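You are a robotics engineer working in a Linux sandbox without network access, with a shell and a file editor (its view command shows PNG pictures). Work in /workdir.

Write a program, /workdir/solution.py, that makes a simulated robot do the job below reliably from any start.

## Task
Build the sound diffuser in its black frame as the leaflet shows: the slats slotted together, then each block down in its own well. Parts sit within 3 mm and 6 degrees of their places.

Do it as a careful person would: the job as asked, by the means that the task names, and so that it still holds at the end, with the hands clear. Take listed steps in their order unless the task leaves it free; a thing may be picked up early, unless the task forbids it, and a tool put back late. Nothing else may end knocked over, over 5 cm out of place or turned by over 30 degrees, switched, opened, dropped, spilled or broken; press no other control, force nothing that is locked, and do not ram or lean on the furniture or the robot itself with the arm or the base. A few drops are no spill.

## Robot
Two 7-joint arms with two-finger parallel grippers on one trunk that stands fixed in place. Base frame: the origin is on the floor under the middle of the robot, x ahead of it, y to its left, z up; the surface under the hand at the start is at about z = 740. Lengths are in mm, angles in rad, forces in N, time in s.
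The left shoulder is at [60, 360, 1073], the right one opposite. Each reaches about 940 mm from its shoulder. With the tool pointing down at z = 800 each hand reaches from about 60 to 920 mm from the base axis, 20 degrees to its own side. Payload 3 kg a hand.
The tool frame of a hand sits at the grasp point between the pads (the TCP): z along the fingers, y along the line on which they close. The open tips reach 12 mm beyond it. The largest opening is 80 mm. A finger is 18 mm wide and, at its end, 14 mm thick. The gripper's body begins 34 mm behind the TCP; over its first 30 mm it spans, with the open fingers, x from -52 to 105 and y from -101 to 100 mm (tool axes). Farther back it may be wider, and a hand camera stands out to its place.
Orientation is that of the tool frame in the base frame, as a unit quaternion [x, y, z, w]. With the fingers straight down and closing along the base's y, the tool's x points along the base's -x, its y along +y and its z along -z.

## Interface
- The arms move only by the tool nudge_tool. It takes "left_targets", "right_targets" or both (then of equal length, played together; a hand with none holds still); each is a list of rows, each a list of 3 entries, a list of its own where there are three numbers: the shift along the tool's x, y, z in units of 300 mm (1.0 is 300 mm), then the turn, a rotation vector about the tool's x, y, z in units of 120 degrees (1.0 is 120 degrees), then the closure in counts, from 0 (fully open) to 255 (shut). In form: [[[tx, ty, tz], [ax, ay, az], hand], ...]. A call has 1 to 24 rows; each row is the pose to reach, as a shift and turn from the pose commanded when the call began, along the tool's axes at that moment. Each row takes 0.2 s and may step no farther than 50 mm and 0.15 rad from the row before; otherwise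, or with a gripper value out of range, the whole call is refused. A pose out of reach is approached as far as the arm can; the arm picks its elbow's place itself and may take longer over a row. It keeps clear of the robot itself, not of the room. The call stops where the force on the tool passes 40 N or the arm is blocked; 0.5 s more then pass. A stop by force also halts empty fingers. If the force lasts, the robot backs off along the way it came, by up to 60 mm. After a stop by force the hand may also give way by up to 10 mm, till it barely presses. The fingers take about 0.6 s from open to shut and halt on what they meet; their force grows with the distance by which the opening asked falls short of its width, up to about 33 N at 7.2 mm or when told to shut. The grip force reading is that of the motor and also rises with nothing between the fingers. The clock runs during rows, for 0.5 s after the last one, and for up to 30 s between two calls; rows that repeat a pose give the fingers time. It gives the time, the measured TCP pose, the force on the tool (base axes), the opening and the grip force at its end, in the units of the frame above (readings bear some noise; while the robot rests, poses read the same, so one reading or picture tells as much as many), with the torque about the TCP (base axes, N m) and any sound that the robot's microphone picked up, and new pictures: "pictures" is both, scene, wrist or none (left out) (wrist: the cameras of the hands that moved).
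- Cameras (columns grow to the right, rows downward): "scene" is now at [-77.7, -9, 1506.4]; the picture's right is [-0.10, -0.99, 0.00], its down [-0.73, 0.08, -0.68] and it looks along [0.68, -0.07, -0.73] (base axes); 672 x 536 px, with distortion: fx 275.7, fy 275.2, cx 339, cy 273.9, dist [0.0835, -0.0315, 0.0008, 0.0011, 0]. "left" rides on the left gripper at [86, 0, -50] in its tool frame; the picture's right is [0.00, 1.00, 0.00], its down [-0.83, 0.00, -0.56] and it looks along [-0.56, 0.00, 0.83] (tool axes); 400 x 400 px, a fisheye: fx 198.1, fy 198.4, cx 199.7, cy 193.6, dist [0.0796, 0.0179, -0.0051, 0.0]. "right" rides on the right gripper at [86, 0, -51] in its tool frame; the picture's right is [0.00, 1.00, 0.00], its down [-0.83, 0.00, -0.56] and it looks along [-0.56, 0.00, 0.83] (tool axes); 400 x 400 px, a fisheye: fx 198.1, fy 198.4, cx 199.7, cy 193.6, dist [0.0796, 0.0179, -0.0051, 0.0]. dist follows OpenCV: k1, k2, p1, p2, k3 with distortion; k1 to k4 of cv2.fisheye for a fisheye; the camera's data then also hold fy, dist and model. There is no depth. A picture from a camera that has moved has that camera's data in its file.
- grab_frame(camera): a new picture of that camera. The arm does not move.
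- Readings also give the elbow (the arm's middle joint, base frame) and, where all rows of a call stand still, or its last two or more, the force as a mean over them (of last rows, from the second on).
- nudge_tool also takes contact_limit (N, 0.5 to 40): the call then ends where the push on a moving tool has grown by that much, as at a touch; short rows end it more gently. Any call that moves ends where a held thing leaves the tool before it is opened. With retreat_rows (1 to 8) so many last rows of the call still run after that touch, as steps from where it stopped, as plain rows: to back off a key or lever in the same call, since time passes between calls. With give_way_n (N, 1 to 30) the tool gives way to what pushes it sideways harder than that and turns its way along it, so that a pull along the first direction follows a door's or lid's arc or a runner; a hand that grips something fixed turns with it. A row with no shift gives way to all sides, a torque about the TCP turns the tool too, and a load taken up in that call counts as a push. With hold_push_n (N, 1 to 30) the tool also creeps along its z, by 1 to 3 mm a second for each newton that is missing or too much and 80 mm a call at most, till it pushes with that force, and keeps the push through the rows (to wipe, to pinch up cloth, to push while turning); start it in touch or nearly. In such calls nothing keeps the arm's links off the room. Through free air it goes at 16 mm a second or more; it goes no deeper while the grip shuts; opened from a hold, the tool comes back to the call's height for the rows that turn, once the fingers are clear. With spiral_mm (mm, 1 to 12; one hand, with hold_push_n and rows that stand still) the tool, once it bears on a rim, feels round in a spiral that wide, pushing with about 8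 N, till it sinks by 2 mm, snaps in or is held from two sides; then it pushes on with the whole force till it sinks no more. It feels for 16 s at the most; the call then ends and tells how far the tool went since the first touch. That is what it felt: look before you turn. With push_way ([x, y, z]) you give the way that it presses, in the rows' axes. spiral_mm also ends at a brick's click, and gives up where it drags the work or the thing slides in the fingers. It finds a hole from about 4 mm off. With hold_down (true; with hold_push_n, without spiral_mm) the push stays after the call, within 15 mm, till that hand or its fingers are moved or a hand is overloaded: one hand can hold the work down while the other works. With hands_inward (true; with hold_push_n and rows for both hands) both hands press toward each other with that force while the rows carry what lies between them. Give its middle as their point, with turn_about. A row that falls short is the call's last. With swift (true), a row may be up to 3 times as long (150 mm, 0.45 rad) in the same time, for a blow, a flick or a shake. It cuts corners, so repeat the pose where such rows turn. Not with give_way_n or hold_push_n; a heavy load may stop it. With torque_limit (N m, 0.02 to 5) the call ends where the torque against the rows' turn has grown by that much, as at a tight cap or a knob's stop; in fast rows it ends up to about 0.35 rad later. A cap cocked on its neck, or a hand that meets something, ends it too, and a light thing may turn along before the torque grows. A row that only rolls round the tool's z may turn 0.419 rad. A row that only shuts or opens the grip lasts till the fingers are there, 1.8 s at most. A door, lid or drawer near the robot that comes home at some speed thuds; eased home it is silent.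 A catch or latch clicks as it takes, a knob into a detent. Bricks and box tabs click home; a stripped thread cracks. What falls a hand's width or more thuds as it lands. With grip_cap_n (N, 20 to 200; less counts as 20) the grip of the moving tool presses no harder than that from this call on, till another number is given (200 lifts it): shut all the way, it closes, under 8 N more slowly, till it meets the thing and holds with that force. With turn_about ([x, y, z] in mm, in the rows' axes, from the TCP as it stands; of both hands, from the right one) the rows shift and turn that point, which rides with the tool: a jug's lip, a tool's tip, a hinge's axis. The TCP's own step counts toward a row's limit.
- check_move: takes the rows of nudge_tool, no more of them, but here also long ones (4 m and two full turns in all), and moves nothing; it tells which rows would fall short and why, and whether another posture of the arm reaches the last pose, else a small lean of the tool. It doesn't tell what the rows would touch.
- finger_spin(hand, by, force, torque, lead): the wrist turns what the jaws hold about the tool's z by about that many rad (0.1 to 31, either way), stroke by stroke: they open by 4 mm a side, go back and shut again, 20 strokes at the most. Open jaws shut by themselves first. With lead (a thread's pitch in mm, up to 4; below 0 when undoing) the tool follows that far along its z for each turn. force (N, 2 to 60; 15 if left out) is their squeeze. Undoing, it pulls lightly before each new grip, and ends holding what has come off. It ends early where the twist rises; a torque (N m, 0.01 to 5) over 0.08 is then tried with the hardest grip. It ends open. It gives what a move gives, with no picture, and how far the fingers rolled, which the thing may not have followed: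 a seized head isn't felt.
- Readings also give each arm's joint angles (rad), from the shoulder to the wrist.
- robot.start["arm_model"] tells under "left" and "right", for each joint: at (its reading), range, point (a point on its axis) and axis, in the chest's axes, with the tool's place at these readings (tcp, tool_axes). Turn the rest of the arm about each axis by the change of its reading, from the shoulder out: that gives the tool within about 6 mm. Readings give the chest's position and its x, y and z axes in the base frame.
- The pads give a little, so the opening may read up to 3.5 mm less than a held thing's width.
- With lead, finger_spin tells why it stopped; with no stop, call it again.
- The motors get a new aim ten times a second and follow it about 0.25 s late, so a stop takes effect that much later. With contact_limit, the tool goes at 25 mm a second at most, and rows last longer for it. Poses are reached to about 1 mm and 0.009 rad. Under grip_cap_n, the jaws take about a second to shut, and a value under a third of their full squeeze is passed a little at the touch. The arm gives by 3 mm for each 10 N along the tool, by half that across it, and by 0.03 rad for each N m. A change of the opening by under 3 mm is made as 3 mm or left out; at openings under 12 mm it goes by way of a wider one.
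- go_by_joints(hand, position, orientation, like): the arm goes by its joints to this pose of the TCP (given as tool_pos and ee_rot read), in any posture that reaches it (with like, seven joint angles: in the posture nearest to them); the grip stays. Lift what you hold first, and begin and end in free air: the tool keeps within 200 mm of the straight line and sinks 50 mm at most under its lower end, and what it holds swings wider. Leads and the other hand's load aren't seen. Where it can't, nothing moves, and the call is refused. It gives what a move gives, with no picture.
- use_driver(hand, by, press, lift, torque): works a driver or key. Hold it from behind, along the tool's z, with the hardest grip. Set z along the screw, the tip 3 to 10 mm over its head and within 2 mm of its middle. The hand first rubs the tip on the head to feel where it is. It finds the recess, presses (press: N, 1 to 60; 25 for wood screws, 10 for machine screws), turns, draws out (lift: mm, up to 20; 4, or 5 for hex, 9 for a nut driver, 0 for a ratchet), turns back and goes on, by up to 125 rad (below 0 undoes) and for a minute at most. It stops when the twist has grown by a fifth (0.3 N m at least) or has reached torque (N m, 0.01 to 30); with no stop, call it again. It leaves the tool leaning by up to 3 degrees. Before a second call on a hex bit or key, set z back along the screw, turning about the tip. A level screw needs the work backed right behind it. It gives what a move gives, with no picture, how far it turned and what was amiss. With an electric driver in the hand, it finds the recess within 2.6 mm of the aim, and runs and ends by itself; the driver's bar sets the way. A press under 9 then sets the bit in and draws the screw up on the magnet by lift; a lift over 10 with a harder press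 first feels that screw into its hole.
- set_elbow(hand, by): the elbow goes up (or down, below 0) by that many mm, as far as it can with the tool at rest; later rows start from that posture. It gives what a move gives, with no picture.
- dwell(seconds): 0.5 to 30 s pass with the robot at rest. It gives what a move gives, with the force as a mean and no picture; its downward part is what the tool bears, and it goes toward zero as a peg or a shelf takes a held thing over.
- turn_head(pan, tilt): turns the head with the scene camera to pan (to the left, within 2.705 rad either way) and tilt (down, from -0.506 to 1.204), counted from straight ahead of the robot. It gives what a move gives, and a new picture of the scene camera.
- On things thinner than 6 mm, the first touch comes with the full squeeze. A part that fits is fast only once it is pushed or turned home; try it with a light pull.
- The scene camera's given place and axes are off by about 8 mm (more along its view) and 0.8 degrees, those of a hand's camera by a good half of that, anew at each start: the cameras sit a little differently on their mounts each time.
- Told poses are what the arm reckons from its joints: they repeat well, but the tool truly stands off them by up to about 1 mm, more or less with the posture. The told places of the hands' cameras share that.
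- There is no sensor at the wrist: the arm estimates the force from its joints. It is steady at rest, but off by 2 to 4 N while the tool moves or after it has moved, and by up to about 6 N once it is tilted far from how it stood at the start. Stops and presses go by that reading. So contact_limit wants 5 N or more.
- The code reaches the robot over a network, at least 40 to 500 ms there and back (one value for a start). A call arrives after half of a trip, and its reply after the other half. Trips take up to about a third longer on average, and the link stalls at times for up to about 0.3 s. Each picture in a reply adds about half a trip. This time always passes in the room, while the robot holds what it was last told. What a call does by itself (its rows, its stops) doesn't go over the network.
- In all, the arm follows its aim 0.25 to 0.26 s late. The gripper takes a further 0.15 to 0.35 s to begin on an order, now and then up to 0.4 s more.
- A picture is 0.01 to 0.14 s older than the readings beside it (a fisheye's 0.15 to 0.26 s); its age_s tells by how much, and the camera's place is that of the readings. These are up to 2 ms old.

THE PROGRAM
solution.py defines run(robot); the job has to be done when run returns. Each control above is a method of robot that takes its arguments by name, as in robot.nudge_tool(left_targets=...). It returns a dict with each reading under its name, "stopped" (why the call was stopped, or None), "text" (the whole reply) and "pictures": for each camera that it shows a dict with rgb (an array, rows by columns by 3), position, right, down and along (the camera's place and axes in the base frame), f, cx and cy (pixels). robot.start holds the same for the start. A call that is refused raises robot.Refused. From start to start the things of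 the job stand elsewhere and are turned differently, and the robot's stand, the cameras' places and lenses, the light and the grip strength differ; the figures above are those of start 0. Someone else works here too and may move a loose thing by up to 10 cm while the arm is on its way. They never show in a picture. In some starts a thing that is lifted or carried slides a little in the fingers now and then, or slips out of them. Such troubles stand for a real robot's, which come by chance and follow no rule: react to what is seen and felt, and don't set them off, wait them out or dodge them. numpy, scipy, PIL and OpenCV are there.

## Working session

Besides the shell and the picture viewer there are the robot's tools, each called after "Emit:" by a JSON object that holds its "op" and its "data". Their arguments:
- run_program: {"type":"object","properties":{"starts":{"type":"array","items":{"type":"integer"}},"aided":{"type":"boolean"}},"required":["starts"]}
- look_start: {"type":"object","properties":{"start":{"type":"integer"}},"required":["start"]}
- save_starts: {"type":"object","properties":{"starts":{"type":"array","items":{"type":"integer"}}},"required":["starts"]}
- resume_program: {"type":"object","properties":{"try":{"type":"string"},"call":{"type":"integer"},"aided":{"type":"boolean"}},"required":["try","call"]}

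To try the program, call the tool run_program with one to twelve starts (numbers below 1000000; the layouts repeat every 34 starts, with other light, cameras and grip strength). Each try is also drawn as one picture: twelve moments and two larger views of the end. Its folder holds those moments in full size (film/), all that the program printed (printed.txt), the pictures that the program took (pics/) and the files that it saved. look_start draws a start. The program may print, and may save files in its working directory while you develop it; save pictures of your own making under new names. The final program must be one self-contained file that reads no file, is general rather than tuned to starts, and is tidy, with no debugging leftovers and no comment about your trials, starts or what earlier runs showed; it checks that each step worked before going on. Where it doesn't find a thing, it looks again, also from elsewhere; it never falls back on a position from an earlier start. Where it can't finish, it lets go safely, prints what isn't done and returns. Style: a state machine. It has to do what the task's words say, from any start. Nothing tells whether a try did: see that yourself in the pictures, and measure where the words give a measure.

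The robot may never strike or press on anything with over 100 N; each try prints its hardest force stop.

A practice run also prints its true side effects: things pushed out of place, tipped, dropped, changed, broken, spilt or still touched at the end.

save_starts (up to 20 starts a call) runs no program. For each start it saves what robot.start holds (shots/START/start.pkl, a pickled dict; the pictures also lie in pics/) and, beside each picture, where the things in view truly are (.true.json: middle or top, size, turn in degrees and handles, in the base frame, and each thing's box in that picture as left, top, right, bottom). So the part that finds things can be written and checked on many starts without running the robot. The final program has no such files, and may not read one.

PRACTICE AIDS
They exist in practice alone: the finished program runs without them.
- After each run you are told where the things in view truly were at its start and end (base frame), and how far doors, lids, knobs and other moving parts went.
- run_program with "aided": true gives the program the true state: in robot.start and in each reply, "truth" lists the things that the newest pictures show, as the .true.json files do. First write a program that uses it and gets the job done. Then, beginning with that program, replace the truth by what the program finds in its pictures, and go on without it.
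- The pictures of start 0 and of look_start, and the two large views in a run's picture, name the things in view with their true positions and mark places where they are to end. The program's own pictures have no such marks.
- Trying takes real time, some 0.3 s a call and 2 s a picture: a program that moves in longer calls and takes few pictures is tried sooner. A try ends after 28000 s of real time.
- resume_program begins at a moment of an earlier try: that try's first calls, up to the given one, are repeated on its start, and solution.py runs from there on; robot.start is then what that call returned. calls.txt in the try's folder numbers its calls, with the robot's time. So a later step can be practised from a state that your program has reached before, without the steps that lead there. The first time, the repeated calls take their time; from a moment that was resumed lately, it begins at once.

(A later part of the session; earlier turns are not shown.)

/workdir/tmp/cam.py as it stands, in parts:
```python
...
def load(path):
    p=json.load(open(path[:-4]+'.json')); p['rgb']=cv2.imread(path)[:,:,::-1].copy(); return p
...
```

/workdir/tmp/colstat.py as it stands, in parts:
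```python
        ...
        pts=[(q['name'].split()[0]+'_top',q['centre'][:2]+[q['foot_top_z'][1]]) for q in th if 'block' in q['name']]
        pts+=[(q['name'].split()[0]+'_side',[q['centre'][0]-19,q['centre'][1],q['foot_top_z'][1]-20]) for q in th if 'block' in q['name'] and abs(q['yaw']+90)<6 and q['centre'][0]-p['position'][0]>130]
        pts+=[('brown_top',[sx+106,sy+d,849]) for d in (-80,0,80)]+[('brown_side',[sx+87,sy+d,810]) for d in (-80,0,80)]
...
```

```bash
mkdir -p /workdir/src; cd /workdir; cat > src/a_model.py <<'E'
"""Build the sound diffuser that the leaflet shows.

Every thing on the table is modelled as a few boxes. The hand cameras are calibrated on the black
frame, and the parts are located by fitting the edges of their models to the pictures. A state
machine (class Job) then brings one part after the other to its place and checks it there.
Lengths are in mm and poses are 4 x 4 matrices in the base frame, unless something else is said.
"""
import itertools
from collections import Counter
from dataclasses import dataclass
from enum import Enum, auto

import cv2
import numpy as np
from scipy.spatial.transform import Rotation

# ---------------------------------------------------------------------------------------------
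# Poses
# ---------------------------------------------------------------------------------------------

DEGREE = np.pi / 180


def shift(x=0.0, y=0.0, z=0.0):
    pose = np.eye(4)
    pose[:3, 3] = x, y, z
    return pose


def turn(x=0.0, y=0.0, z=0.0):
    """The pose that turns by this rotation vector."""
    pose = np.eye(4)
    pose[:3, :3] = cv2.Rodrigues(np.array([x, y, z], float))[0]
    return pose


def step(six):
    """The pose for a shift and a rotation vector."""
    return shift(*six[:3]) @ turn(*six[3:])


def inverse(pose):
    back = np.eye(4)
    back[:3, :3] = pose[:3, :3].T
    back[:3, 3] = -pose[:3, :3].T @ pose[:3, 3]
    return back


def carry(pose, points):
    return np.asarray(points, float) @ pose[:3, :3].T + pose[:3, 3]


def rotation_vector(pose):
    return Rotation.from_matrix(pose[:3, :3]).as_rotvec()


def distance(a, b):
    return float(np.linalg.norm(a[:3, 3] - b[:3, 3]))


def angle(a, b):
    return float(np.linalg.norm(rotation_vector(inverse(a) @ b)))


def unit(vectors):
    return vectors / (np.linalg.norm(vectors, axis=-1, keepdims=True) + 1e-12)


DOWN = turn(y=np.pi)                # the tool with its fingers straight down

# ---------------------------------------------------------------------------------------------
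# The things
# ---------------------------------------------------------------------------------------------

TABLE = 740.0
TRAY = 4.0                          # a tray's floor over the table
FLOOR, RIM = 18.0, 33.0             # the frame's floor and the top of its walls, over the table
PITCH = 45.0                        # from well to well
SLAT_HEIGHT = 28.0

# The leaflet's view from above, with the frame's yellow tab at the bottom, and its steps.
WELLS = (("green", "white", "brown", "orange", "green"),
         ("orange", "brown", None, "green", "white"),
         ("white", "orange", "white", "brown", "orange"))
STEPS = ("long slat", "short slat", "white block", "orange block", "green block", "brown block")


class Shape:
    """A union of boxes, with sample points on its outer edges and on its faces."""

    def __init__(self, colour, boxes, spacing=4.0):
        self.colour = colour
        self.boxes = np.array(boxes, float).reshape(-1, 3, 2).transpose(0, 2, 1)   # box, end, axis
        self.hull = np.array([[self.boxes[:, 0].min(0), self.boxes[:, 1].max(0)]])
        self.size = self.hull[0, 1] - self.hull[0, 0]
        self.corners = np.array(list(itertools.product(*self.hull[0].T)))
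        edges, faces = [], []
        for box in self.boxes:
            size, axes = box[1] - box[0], np.eye(3)
            for i, j, k in ((0, 1, 2), (1, 2, 0), (2, 0, 1)):
                for sj, sk in itertools.product((-1, 1), repeat=2):
                    a, b = sj * axes[j], sk * axes[k]
                    for t in self._spread(size[i], spacing):
                        point = box.mean(0) + t * axes[i] + (a + b) * size / 2
                        if not self._inside(point + 0.1 * np.array([a - b, b - a, a + b])).any():
                            edges.append((point, axes[i], a, b, -b * size, -a * size))
                for side, s, t in itertools.product((-1, 1), self._spread(size[j], 2.5 * spacing),
                                                    self._spread(size[k], 2.5 * spacing)):
                    normal = side * axes[i]
                    point = box.mean(0) + normal * size / 2 + s * axes[j] + t * axes[k]
                    if not self._inside(point[None] + 0.1 * normal)[0]:
                        faces.append((point, normal))
        # An edge sample: point, tangent, the normals of its two faces, the ways across these faces.
        self.edges = np.array(edges).transpose(1, 0, 2)
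        self.faces = np.array(faces).transpose(1, 0, 2)

    @staticmethod
    def _spread(length, spacing):
        count = max(int(length / spacing), 2)
        return ((np.arange(count) + 0.5) / count - 0.5) * max(length - 2.0, 2.0)

    def _inside(self, points):
        points = points[:, None]
        return ((points >= self.boxes[:, 0]) & (points <= self.boxes[:, 1])).all(2).any(1)


def teeth(half_length, slots):
    """The stretches of a bar that lie between its slots."""
    slot = 6.6
    cuts = [(i - (slots - 1) / 2) * PITCH + side * slot / 2 for i in range(slots) for side in (-1, 1)]
    ends = [-half_length, *cuts, half_length]
    return list(zip(ends[::2], ends[1::2]))


def slat_shape(length, slots, slots_up):
    half, upper, lower = length / 2, (0, SLAT_HEIGHT / 2), (-SLAT_HEIGHT / 2, 0)
    back, comb = (lower, upper) if slots_up else (upper, lower)
    return Shape("wood", [((-half, half), (-2.5, 2.5), back)]
                 + [(tooth, (-2.5, 2.5), comb) for tooth in teeth(half, slots)])


def block_shape(colour, height):
    return Shape(colour, [((-19, 19), (-19, 19), (-height / 2, height / 2))])


def frame_shape():
    """The origin lies under the frame's middle, and x points away from the yellow tab."""
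    wall = (FLOOR, RIM)
    boxes = [((-77.5, 77.5), (-122.5, 122.5), (0, FLOOR))]
    for side in (-1, 1):
        def span(a, b):
            return sorted((side * a, side * b))
        boxes += [(span(71, 77.5), (-122.5, 122.5), wall), ((-71, 71), span(116, 122.5), wall)]
        boxes += [(span(65, 71), tooth, wall) for tooth in teeth(116, 4)]
        boxes += [(tooth, span(110, 116), wall) for tooth in teeth(65, 2)]
    return Shape("black", boxes, spacing=5.0)


SHAPES = {"frame": frame_shape(),
          "long slat": slat_shape(231, 4, slots_up=True),
          "short slat": slat_shape(141, 2, slots_up=False),
          "white block": block_shape("white", 45),
          "orange block": block_shape("orange", 65),
          "green block": block_shape("green", 85),
          "brown block": block_shape("brown", 105)}


@dataclass(eq=False)
class Body:
    kind: str
    pose: np.ndarray

    @property
    def shape(self):
        return SHAPES[self.kind]

    @property
    def is_slat(self):
        return self.kind.endswith("slat")

    @property
    def corners(self):
        return carry(self.pose, self.shape.corners)


@dataclass(eq=False)
class Seat:
    """A place in the frame, with its pose in the frame's axes and the part that sits there."""
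    kind: str
    name: str
    pose: np.ndarray
    part: Body = None


def make_seats():
    def seat(kind, name, x, y, yaw=0.0):
        return Seat(kind, f"{kind}, {name}", shift(x, y, FLOOR + SHAPES[kind].size[2] / 2) @ turn(z=yaw))

    seats = [seat("long slat", f"row {i + 1}", (0.5 - i) * PITCH, 0, np.pi / 2) for i in range(2)]
    seats += [seat("short slat", f"column {j + 1}", 0, (1.5 - j) * PITCH) for j in range(4)]
    seats += [seat(f"{colour} block", f"row {i + 1}, column {j + 1}", (1 - i) * PITCH, (2 - j) * PITCH)
              for i, row in enumerate(WELLS) for j, colour in enumerate(row) if colour]
    return sorted(seats, key=lambda s: STEPS.index(s.kind))


def hand_boxes(opening):
    """The hand in its tool frame: first the fingers (6 boxes), then its body (3), then the rest."""
    boxes = []
    for width, (near, far), reach in ((9, (0, 14), (-10, 12)), (10, (6, 21), (-22, -10)),
                                      (11, (2, 27), (-34, -22))):
        boxes += [((-width, width), sorted((side * (opening / 2 + near), side * (opening / 2 + far))), reach)
                  for side in (-1, 1)]
    boxes += [((-19, 19), (-101, 101), (-50, -34)), ((-26, 26), (-103, 103), (-72, -50)),
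              ((-33, 33), (-104, 104), (-125, -72)),
              ((-52, -26), (-22, 22), (-90, -50)),          # connector
              ((68, 105), (-15, 15), (-70, -31)),           # camera
              ((26, 80), (-8, 8), (-95, -52)),              # its bracket
              ((-58, 58), (-58, 58), (-265, -125))]         # wrist
    return np.array(boxes, float).transpose(0, 2, 1)


def crosses(start, ends, boxes, margin=0.0):
    """Which of the lines from start to ends pass through one of the boxes?"""
    way = ends - start
    way = np.where(np.abs(way) < 1e-9, 1e-9, way)[:, None]
    a, b = (boxes[:, 0] - margin - start) / way, (boxes[:, 1] + margin - start) / way
    enter, leave = np.minimum(a, b).max(2), np.maximum(a, b).min(2)
    return ((enter < leave) & (enter < 1) & (leave > 0)).any(1)


def solids(pose, boxes):
    """Boxes at a pose, as rows of centre, three axes and half sizes."""
    rows = np.empty((len(boxes), 5, 3))
    rows[:, 0], rows[:, 1:4] = carry(pose, boxes.mean(1)), pose[:3, :3].T
    rows[:, 4] = (boxes[:, 1] - boxes[:, 0]) / 2
    return rows


def gaps(a, b):
    """For each pair of solids a lower bound of their distance, below 0 if they may overlap."""
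    between = b[None, :, 0] - a[:, None, 0]
    cosines = np.abs(np.einsum("aik,bjk->abij", a[:, 1:4], b[:, 1:4]))
    along_a = (np.abs(np.einsum("aik,abk->abi", a[:, 1:4], between))
               - a[:, None, 4] - np.einsum("abij,bj->abi", cosines, b[:, 4]))
    along_b = (np.abs(np.einsum("bjk,abk->abj", b[:, 1:4], between))
               - b[None, :, 4] - np.einsum("abij,ai->abj", cosines, a[:, 4]))
    return np.maximum(along_a.max(2), along_b.max(2))


E
cat > src/b_vision.py <<'E'
# ---------------------------------------------------------------------------------------------
# Pictures
# ---------------------------------------------------------------------------------------------

# Colours relative to the table top: log(red / green) and log(blue / green) with their spreads,
# and the range of the log brightness.
COLOURS = {"wood": (0.01, -0.03, 0.04, 0.06, -1.3, 0.6),
           "white": (-0.075, 0.10, 0.025, 0.04, -0.75, 0.6),
           "grey": (-0.13, 0.25, 0.035, 0.05, -0.4, 0.7),
           "black": (-0.13, 0.26, 0.04, 0.06, -2.8, -0.65),
           "orange": (0.44, -0.39, 0.09, 0.12, -1.6, 0.2),
           "green": (-0.52, -0.07, 0.14, 0.11, -2.0, -0.2),
           "brown": (0.16, 0.02, 0.06, 0.07, -2.0, -0.5),
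           "yellow": (0.10, -0.85, 0.08, 0.25, -1.0, 0.3)}
TABLE_RGB = np.array([170.0, 148.0, 113.0], np.float32)
NOISE_FLOOR = 10.0


def log_colour(rgb):
    logs = np.log(np.maximum(rgb, 0) + NOISE_FLOOR)
    return np.stack([logs[..., 0] - logs[..., 1], logs[..., 2] - logs[..., 1], logs.mean(-1)], -1)


def balanced(rgb):
    """The picture, scaled so that the table top has its standard colour."""
    pixels = cv2.blur(rgb, (3, 3))[::3, ::3].reshape(-1, 3)
    pixels = pixels[pixels.mean(1) > 60]
    if not len(pixels):
        return rgb
    tints, tint = log_colour(pixels)[:, :2], log_colour(TABLE_RGB)[:2]
    for spread in (0.12, 0.09, 0.07, 0.05, 0.04, 0.04):
        weights = np.exp(-0.5 * (((tints - tint) / [0.6 * spread, spread]) ** 2).sum(1)) + 1e-12
        tint = weights @ tints / weights.sum()
    return rgb * (TABLE_RGB * weights.sum() / (weights @ pixels)).astype(np.float32)


def colour_shares(rgb):
    """For each colour, the probability that a pixel has it."""
    u, v, light = np.moveaxis(log_colour(cv2.GaussianBlur(rgb, (0, 0), 0.7)) - log_colour(TABLE_RGB), -1, 0)
    odds = {}
    for name, (u0, v0, du, dv, darkest, brightest) in COLOURS.items():
        beyond = (light - np.clip(light, darkest, brightest)) / 0.08
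        odds[name] = (1 + (((u - u0) / du) ** 2 + ((v - v0) / dv) ** 2 + beyond ** 2) / 8) ** -5
    total = sum(odds.values()) + 1e-4
    return {name: (value / total).astype(np.float32) for name, value in odds.items()}


def sample(image, pixels):
    """The image's values at pixels (... x 2), and 0 beyond its border."""
    flat = pixels.reshape(-1, 2).astype(np.float32)
    padded = np.resize(flat, (len(flat) // 1024 + 1, 1024, 2))
    values = cv2.remap(image, padded, None, cv2.INTER_LINEAR).reshape(-1, *image.shape[2:])
    return values[:len(flat)].reshape(pixels.shape[:-1] + image.shape[2:])


class Camera:
    """A hand's camera. Its mount leads from its told pose to its true one."""

    def __init__(self):
        self.mount = np.eye(4)


class View:
    """A fisheye picture of a hand's camera, taken with the tool at rest."""

    def __init__(self, picture, camera, tool, opening):
        self.camera, self.tool = camera, tool
        self.told = shift(*picture["position"])
        self.told[:3, :3] = Rotation.from_matrix(
            np.array([picture["right"], picture["down"], picture["along"]]).T).as_matrix()
        self.focal = np.array([picture["f"], picture["fy"]])
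        self.centre = np.array([picture["cx"], picture["cy"]])
        self.lens = np.array(picture["dist"], float)
        self.rgb = balanced(picture["rgb"].astype(np.float32))
        self.shares = colour_shares(self.rgb)
        self.clear = self._clear_pixels(picture["rgb"], opening)

    @property
    def pose(self):
        return self.told @ self.camera.mount

    def project(self, points):
        local = carry(inverse(self.pose), points)
        radius = np.hypot(local[..., 0], local[..., 1]) + 1e-9
        theta = np.minimum(np.arctan2(radius, local[..., 2]), 1.5)
        bent = theta * (1 + theta ** 2 * np.polyval(self.lens[::-1], theta ** 2))
        return local[..., :2] * (bent / radius)[..., None] * self.focal + self.centre

    def _clear_pixels(self, rgb, opening):
        """1 where the picture shows neither the hand itself nor the rim of the lens."""
        height, width = rgb.shape[:2]
        grid = np.stack(np.meshgrid(np.arange(1.5, width, 4), np.arange(1.5, height, 4)), -1)
        bent = (grid - self.centre) / self.focal
        thetas = np.linspace(0, 1.5, 100)
        theta = np.interp(np.linalg.norm(bent, axis=-1),
                          thetas * (1 + thetas ** 2 * np.polyval(self.lens[::-1], thetas ** 2)), thetas)
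        rays = np.dstack([unit(bent) * np.sin(theta)[..., None], np.cos(theta)]).reshape(-1, 3)
        in_tool = inverse(self.tool) @ self.pose
        covered = crosses(in_tool[:3, 3], carry(in_tool, 300 * rays), hand_boxes(opening)[:9], margin=1.0)
        clear = cv2.resize((~covered).reshape(grid.shape[:2]).astype(np.uint8), (width, height),
                           interpolation=cv2.INTER_NEAREST)
        columns, rows = np.meshgrid(np.arange(width), np.arange(height))
        clear &= np.hypot(columns - self.centre[0], rows - self.centre[1]) < 0.59 * width
        return cv2.erode(clear, np.ones((5, 5), np.uint8), borderValue=0).astype(np.float32)

    def sees(self, body, points, others):
        """Which of these points of the body are in plain sight?"""
        seen = sample(self.clear, self.project(points)) > 0.5
        for other in [body] + [o for o in others if o is not body]:
            if seen.any():
                back = inverse(other.pose)
                boxes = other.shape.boxes if other is body or other.kind == "frame" else other.shape.hull
                margin = -0.1 if other is body else -0.6 if other.kind == "frame" or other.is_slat else 1.0
                seen[seen] = ~crosses(carry(back, self.pose[:3, 3]), carry(back, points[seen]), boxes, margin)
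        return seen


# ---------------------------------------------------------------------------------------------
# Fitting models to pictures
# ---------------------------------------------------------------------------------------------

class Matches:
    """The edge samples of a body that a view shows, each with the picture's best edge near it."""

    def __init__(self, view, body, others, reach):
        self.view, self.body = view, body
        point = carry(body.pose, body.shape.edges[0])
        tangent, first, second, over_first, over_second = body.shape.edges[1:] @ body.pose[:3, :3].T
        to_eye = view.pose[:3, 3] - point
        faces_eye = np.array([(to_eye * first).sum(1) > 0, (to_eye * second).sum(1) > 0])
        pixel = view.project(point)
        along = view.project(point + 0.5 * tangent) - pixel
        across = unit(along)[:, ::-1] * [1, -1]
        across *= np.sign(((view.project(point + first + second) - pixel) * across).sum(1))[:, None]
        face_widths = [np.abs(((view.project(point + over) - pixel) * across).sum(1))
                       for over in (over_first, over_second)]
        crease = faces_eye.all(0)
        keep = faces_eye.any(0) & ~(crease & (np.minimum(*face_widths) < 3.0))
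        keep &= np.abs((unit(to_eye) * tangent).sum(1)) < 0.97
        keep[keep] = view.sees(body, point[keep], others)

        self.points, self.across, self.crease = body.shape.edges[0][keep], across[keep], crease[keep]
        self.scale = view.focal[0] / np.linalg.norm(to_eye[keep], axis=1)            # pixels per mm
        self.offsets, self.strengths = self._search(pixel[keep], unit(along[keep]), reach)
        self.targets = pixel[keep] + self.across * self.offsets[:, None]
        self.weights = np.clip(self.strengths / 0.45, 0, 1) ** 2 * np.clip(self.scale, 0.4, 1.5)

    def _search(self, pixel, along, reach):
        """Offset and strength of the best edge across each sample. It has the body's colour inside."""
        offsets = np.arange(-reach - 2.5, reach + 2.6, 0.5)
        line = pixel[:, None] + self.across[:, None] * offsets[None, :, None]
        band = line[None] + along[None, :, None] * np.arange(-1.0, 1.1)[:, None, None, None]
        rgb = sample(self.view.rgb, band).mean(0)
        own = sample(self.view.shares[self.body.shape.colour], band).mean(0)
        clear = sample(self.view.clear, line)[:, 4:-4]
        rise = np.linalg.norm(rgb[:, 6:-2] - rgb[:, 2:-6], axis=2)
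        contrast = rise / (np.linalg.norm(rgb[:, 4:-4], axis=2) + 40)
        inside, outside = own[:, :-8], own[:, 8:]
        fitting = np.where(self.crease[:, None], np.minimum(inside, outside),
                           inside * (1 + 0.6 * np.maximum(inside - outside, 0)))
        strength = (np.sqrt(contrast) * (0.15 + fitting) * clear)[:, 1:-1]
        before, at, after = rise[:, :-2], rise[:, 1:-1], rise[:, 2:]
        strength *= (at >= before) & (at > after)
        offsets = offsets[5:-5]
        best = np.arange(len(pixel)), (strength * np.exp(-(offsets / reach) ** 2)).argmax(1)
        refined = (before - after)[best] / np.minimum(2 * (before - 2 * at + after)[best], -1e-6)
        return offsets[best[1]] + 0.5 * np.clip(refined, -0.5, 0.5), strength[best]

    def errors(self):
        pixel = self.view.project(carry(self.body.pose, self.points))
        return ((pixel - self.targets) * self.across).sum(1)

    def agreeing(self):
        """Which samples have a real edge where the model says?"""
        return (self.strengths > 0.2) & (np.abs(self.errors()) < np.maximum(1.0, 0.6 * self.scale))


def fit(views, bodies, others, place, spreads, reaches):
    """Move things by place(x) until the bodies' edges lie on those of the views.

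    spreads are the standard deviations of x beforehand, and reaches the distances in pixels within
    which edges are sought, round by round. Gives the last matches and the spreads that are left.
    """
    spreads = np.asarray(spreads, float)
    x, known = np.zeros(len(spreads)), np.eye(len(spreads))           # in units of the spreads
    for reach in reaches:
        place(x * spreads)
        matches = [Matches(view, body, others, reach) for view in views for body in bodies]
        weights = np.concatenate([m.weights for m in matches])

        def errors(at):
            place(at * spreads)
            return np.concatenate([m.errors() for m in matches])

        error = errors(x)
        slopes = np.array([(errors(x + 0.01 * e) - error) / 0.01 for e in np.eye(len(x))]).T
        change = np.zeros(len(x))
        for tolerance in np.geomspace(reach, max(reach / 5, 0.5), 6):
            trust = weights / (1 + ((error + slopes @ change) / tolerance) ** 2) ** 2
            known = slopes.T @ (slopes * trust[:, None]) + np.eye(len(x))
            change = -np.linalg.solve(known, slopes.T @ (trust * error) + x)
        x += change
    place(x * spreads)
    return matches, spreads * np.sqrt(np.diag(np.linalg.inv(known)))


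def support(matches):
    """The share of the edge samples that the pictures bear out."""
    return sum(m.agreeing().sum() for m in matches) / (sum(len(m.points) for m in matches) + 8)


def adjust(views, bodies, others, spreads, reaches, axes=None):
    """Fit bodies that move as one, along and about the given axes. Gives the support."""
    axes = shift(*bodies[0].pose[:3, 3]) if axes is None else axes
    in_axes = [inverse(axes) @ body.pose for body in bodies]

    def place(x):
        moved = axes @ step(x)
        for body, pose in zip(bodies, in_axes):
            body.pose = moved @ pose

    return support(fit(views, bodies, others, place, spreads, reaches)[0])


def coverage(views, body, others):
    """The share of the body's visible faces that shows its colour, and the share that is visible."""
    point, normal = carry(body.pose, body.shape.faces[0]), body.shape.faces[1] @ body.pose[:3, :3].T
    coloured = seen = facing = 1e-9
    for view in views:
        weights = np.maximum((unit(view.pose[:3, 3] - point) * normal).sum(1) - 0.15, 0)
        facing += weights.sum()
        weights *= view.sees(body, point, others)
        seen += weights.sum()
        coloured += weights @ sample(view.shares[body.shape.colour], view.project(point))
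    return coloured / seen, seen / facing


# ---------------------------------------------------------------------------------------------
# Finding things anywhere
# ---------------------------------------------------------------------------------------------

class Plan:
    """What the views show on a level plane, as square maps with x down the rows and y across."""
    CELL = 1.6

    def __init__(self, views, middle, radius, height):
        self.views, self.middle = views, np.asarray(middle, float)
        self.half = int(radius / self.CELL)
        ticks = np.arange(-self.half, self.half + 1) * self.CELL
        x, y = np.meshgrid(self.middle[0] + ticks, self.middle[1] + ticks, indexing="ij")
        points = np.stack([x, y, np.full_like(x, height)], -1)
        self.pixels = [view.project(points) for view in views]
        self.weights = []
        for view, pixels in zip(views, self.pixels):
            steepness = np.maximum(unit(view.pose[:3, 3] - points)[..., 2], 0)
            self.weights.append(sample(view.clear, pixels) * steepness.astype(np.float32) ** 4)
        self.total = sum(self.weights) + 0.005

    def _mean(self, maps):
        return sum(m * w for m, w in zip(maps, self.weights)) / self.total

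    def share(self, colour):
        return self._mean(sample(v.shares[colour], p) for v, p in zip(self.views, self.pixels))

    def edges(self):
        """The edges' strength (0 to 1) times cosine and sine of twice their normal's angle."""
        cosines, sines = [], []
        for view, pixels in zip(self.views, self.pixels):
            image = cv2.GaussianBlur(log_colour(sample(view.rgb, pixels)), (0, 0), 0.7)
            dx, dy = np.gradient(image, self.CELL, axis=(0, 1))
            strength = (dx * dx + dy * dy).sum(2) + 0.02 ** 2
            cosines.append((dx * dx - dy * dy).sum(2) / strength)
            sines.append((2 * dx * dy).sum(2) / strength)
        return self._mean(cosines), self._mean(sines)

    def rectangles(self, colour, length, width, count):
        """The best rectangles of this size and colour, as score, x, y and yaw."""
        own, (cosine, sine) = self.share(colour), self.edges()
        rows, columns = max(round(length / self.CELL), 1), max(round(width / self.CELL), 1)
        period = np.pi / 2 if length == width else np.pi
        found = []
        for yaw in np.linspace(0, period, int(period * length / 5), endpoint=False):
            matrix = cv2.getRotationMatrix2D((self.half, self.half), np.degrees(yaw), 1)

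            def turned(image):
                return cv2.warpAffine(image.astype(np.float32), matrix, image.shape,
                                      flags=cv2.INTER_LINEAR | cv2.WARP_INVERSE_MAP)

            def weaker(image, dx, dy):
                return np.minimum(*[cv2.warpAffine(image, np.float32([[1, 0, s * dy], [0, 1, s * dx]]), image.shape)
                                    for s in (-0.5 / self.CELL, 0.5 / self.CELL)])

            edge = turned(cosine * np.cos(2 * yaw) + sine * np.sin(2 * yaw))
            ends = weaker(cv2.blur(edge, (columns | 1, 1)), length, 0)
            sides = weaker(cv2.blur(-edge, (1, rows | 1)), 0, width)
            end_share = max(width / (length + width), 0.15)
            score = (np.maximum(end_share * ends + (1 - end_share) * sides, 0)
                     * cv2.blur(turned(own), (max(columns - 2, 1) | 1, (rows - 2) | 1)))
            for row, column in np.argwhere((score == cv2.dilate(score, np.ones((7, 7)))) & (score > 0.12)):
                offset = turn(z=yaw)[:2, :2] @ [row - self.half, column - self.half] * self.CELL
                found.append((float(score[row, column]), *(self.middle + offset), yaw))
        best = []
        for one in sorted(found, reverse=True):
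            spots = [turn(z=-yaw)[:2, :2] @ [one[1] - x, one[2] - y] for _, x, y, yaw in best]
            if all(abs(a) > 0.4 * length or abs(b) > max(0.4 * width, 6) for a, b in spots):
                best.append(one)
                if len(best) == count:
                    break
        return best


E
cat > tmp/dbg.py <<'E'
import sys,json,glob,pickle,time
import numpy as np, cv2
np.set_printoptions(suppress=True,precision=2,linewidth=200)
def pic(path):
    p=json.load(open(path[:-4]+'.json')); p['rgb']=cv2.imread(path)[:,:,::-1].copy(); return p
def mkview(S,path,cam,opening=80):
    p=pic(path); told=np.eye(4); told[:3,:3]=np.array([p['right'],p['down'],p['along']]).T; told[:3,3]=p['position']
    nom=np.eye(4); nom[:3,:3]=np.array([[0,1,0],[-.827,0,-.562],[-.562,0,.827]]).T; nom[:3,3]=[86,0,-50.5]
    return S.View(p,cam,told@np.linalg.inv(nom),opening)
def draw(S,view,bodies,others=None,sc=2,reach=2):
    im=np.clip(view.rgb,0,255)[:,:,::-1]; im=(255*(im/255.)**.8*(0.6+0.4*view.clear[...,None])).astype(np.uint8)
    im=cv2.resize(im,None,fx=sc,fy=sc,interpolation=cv2.INTER_CUBIC)
    for b in bodies:
        m=S.Matches(view,b,bodies if others is None else others,reach)
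        for u,a in zip(view.project(S.carry(b.pose,m.points)),m.agreeing()):
            cv2.circle(im,tuple((((u+.5)*sc-.5)*16).astype(int)),14,(0,255,0) if a else (0,0,255),-1,cv2.LINE_AA,4)
    return im[::-1,::-1].copy()
PAL={'wood':(60,140,190),'white':(255,255,255),'grey':(150,150,150),'black':(90,0,0),'orange':(0,100,255),'green':(0,200,0),'brown':(120,0,160),'yellow':(0,255,255)}
def classes(view):
    return sum(view.shares[k][...,None]*np.array(c) for k,c in PAL.items()).astype(np.uint8)[::-1,::-1].copy()
def tile(ims,cols,out='/workdir/tmp/t.png'):
    ims=list(ims)
    while len(ims)%cols: ims.append(np.zeros_like(ims[0]))
    cv2.imwrite(out,np.vstack([np.hstack(ims[i:i+cols]) for i in range(0,len(ims),cols)]))
def show(T):
    from scipy.spatial.transform import Rotation
    return f"{T[:3,3].round(2)} {Rotation.from_matrix(T[:3,:3]).as_euler('xyz',degrees=True).round(2)}"
E
cat src/a_model.py src/b_vision.py > tmp/S.py; cat > tmp/t1.py <<'E'
import sys; sys.path.insert(0,'/workdir/tmp')
from dbg import *
t=time.time(); import S; print('import',time.time()-t, {k:(s.edges.shape[1],s.faces.shape[1]) for k,s in S.SHAPES.items()})
cam=S.Camera(); fs=sorted(glob.glob('runs/006_start0/pics/*left.png'))
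t=time.time(); V=[mkview(S,f,cam) for f in fs]; print('views',(time.time()-t)/len(V))
t=time.time(); c=S.Plan([V[0]],(620,0),400,773).rectangles('black',245,155,3); print(np.array(c),time.time()-t)
fr=S.Body('frame',S.shift(c[0][1],c[0][2],740)@S.turn(z=c[0][3]-np.pi/2)); p0=fr.pose.copy()
def place(x): cam.mount=S.step(x[:6]); fr.pose=p0@S.step([x[6],x[7],x[8],0,0,x[9]])
t=time.time(); m,sp=S.fit([V[i] for i in (1,3,6,7)],[fr],[fr],place,[5,5,5,.01,.01,.01,15,15,.3,.03],(12,8,5,3,2,2)); print(time.time()-t,S.support(m),show(cam.mount),show(fr.pose),sp)
print([np.median(abs(k.errors()[k.agreeing()])).round(2) for k in m])
found=[fr]; VV=[V[9],V[12],V[13]]
for kind,n in (('brown block',5),('long slat',4),('short slat',8)):
    s=S.SHAPES[kind]; t=time.time(); c=S.Plan(VV,(650,255),280,743+s.size[2]).rectangles(s.colour,s.size[0],s.size[1],n); print(kind,time.time()-t)
    for sc,x,y,yaw in c:
        b=S.Body(kind,S.shift(x,y,743+s.size[2]/2)@S.turn(z=yaw)); su=S.adjust(VV,[b],found,[5,5,3,.002,.002,.1],(5,3,2))
        print('  ',round(sc,2),round(x),round(y),round(np.degrees(yaw)),show(b.pose),round(su,2),np.round(S.coverage(VV,b,found),2))
        if su>.55: found.append(b)
tile([draw(S,V[i],found) for i in (3,6,12,13)],2)
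E
python3 tmp/t1.py
```

```text
import 0.4192509651184082 {'frame': (602, 1086), 'long slat': (324, 296), 'short slat': (204, 186), 'white block': (116, 66), 'orange block': (136, 90), 'green block': (156, 114), 'brown block': (176, 138)}
views 0.04072328976222447
[[   0.65  612.39  -38.48    1.58]
 [   0.18  612.86 -139.02    1.52]] 0.9756152629852295
0.0750436782836914 0.9043611323641928 [ 1.15 -0.8   6.45] [0.48 0.38 0.2 ] [611.55 -39.55 740.02] [0.   0.   0.09] [0.52 0.27 0.27 0.   0.01 0.01 0.07 0.1  0.3  0.01]
[np.float64(0.21), np.float64(0.2), np.float64(0.22), np.float64(0.22)]
brown block 0.09594202041625977
   0.48 788 255 0 [788.68 255.58 794.39] [-0.   -0.01 -0.34] 0.73 [0.94 0.85]
   0.4 786 335 0 [789.15 336.37 794.55] [-0.01 -0.03 -0.76] 0.89 [0.95 0.96]
   0.14 727 304 82 [725.24 304.24 795.88] [ 0.   -0.   80.14] 0.1 [0.31 0.94]
   0.12 757 194 57 [753.25 193.7  796.82] [ 0.   -0.01 53.37] 0.19 [0.39 0.69]
long slat 0.4689652919769287
   0.57 685 256 89 [685.67 255.95 756.56] [ 0.01 -0.01 90.1 ] 0.89 [0.88 0.94]
   0.55 720 256 89 [721.46 255.66 756.96] [-0.03 -0.02 90.06] 0.88 [0.86 0.98]
   0.42 714 257 86 [718.79 255.74 756.4 ] [-0.   -0.   87.59] 0.4 [0.71 0.84]
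   0.41 692 -13 87 [693.09 -12.25 759.03] [-0.   -0.   89.07] 0.36 [0.88 0.31]
short slat 0.33087992668151855
   0.81 578 255 90 [577.48 255.65 756.27] [ 0.01  0.   90.1 ] 0.85 [0.94 0.87]
   0.78 613 255 90 [613.52 256.19 756.35] [ 0.01  0.01 90.09] 0.89 [0.97 0.9 ]
   0.77 650 255 90 [649.62 256.15 756.74] [ 0.01 -0.   90.09] 0.81 [0.96 0.95]
   0.77 541 255 90 [541.08 256.64 756.43] [ 0.01  0.   90.13] 0.74 [0.91 0.49]
   0.63 685 210 90 [685.84 211.34 756.27] [-0.    0.   90.12] 0.83 [0.91 0.95]
   0.62 685 301 90 [685.53 300.7  756.75] [ 0.01 -0.   90.1 ] 0.8 [0.91 0.83]
   0.53 722 210 90 [721.63 211.3  756.7 ] [-0.03 -0.   90.05] 0.8 [0.81 0.95]
   0.51 720 301 90 [721.12 300.44 757.54] [-0.01  0.   90.  ] 0.79 [0.83 0.88]
```

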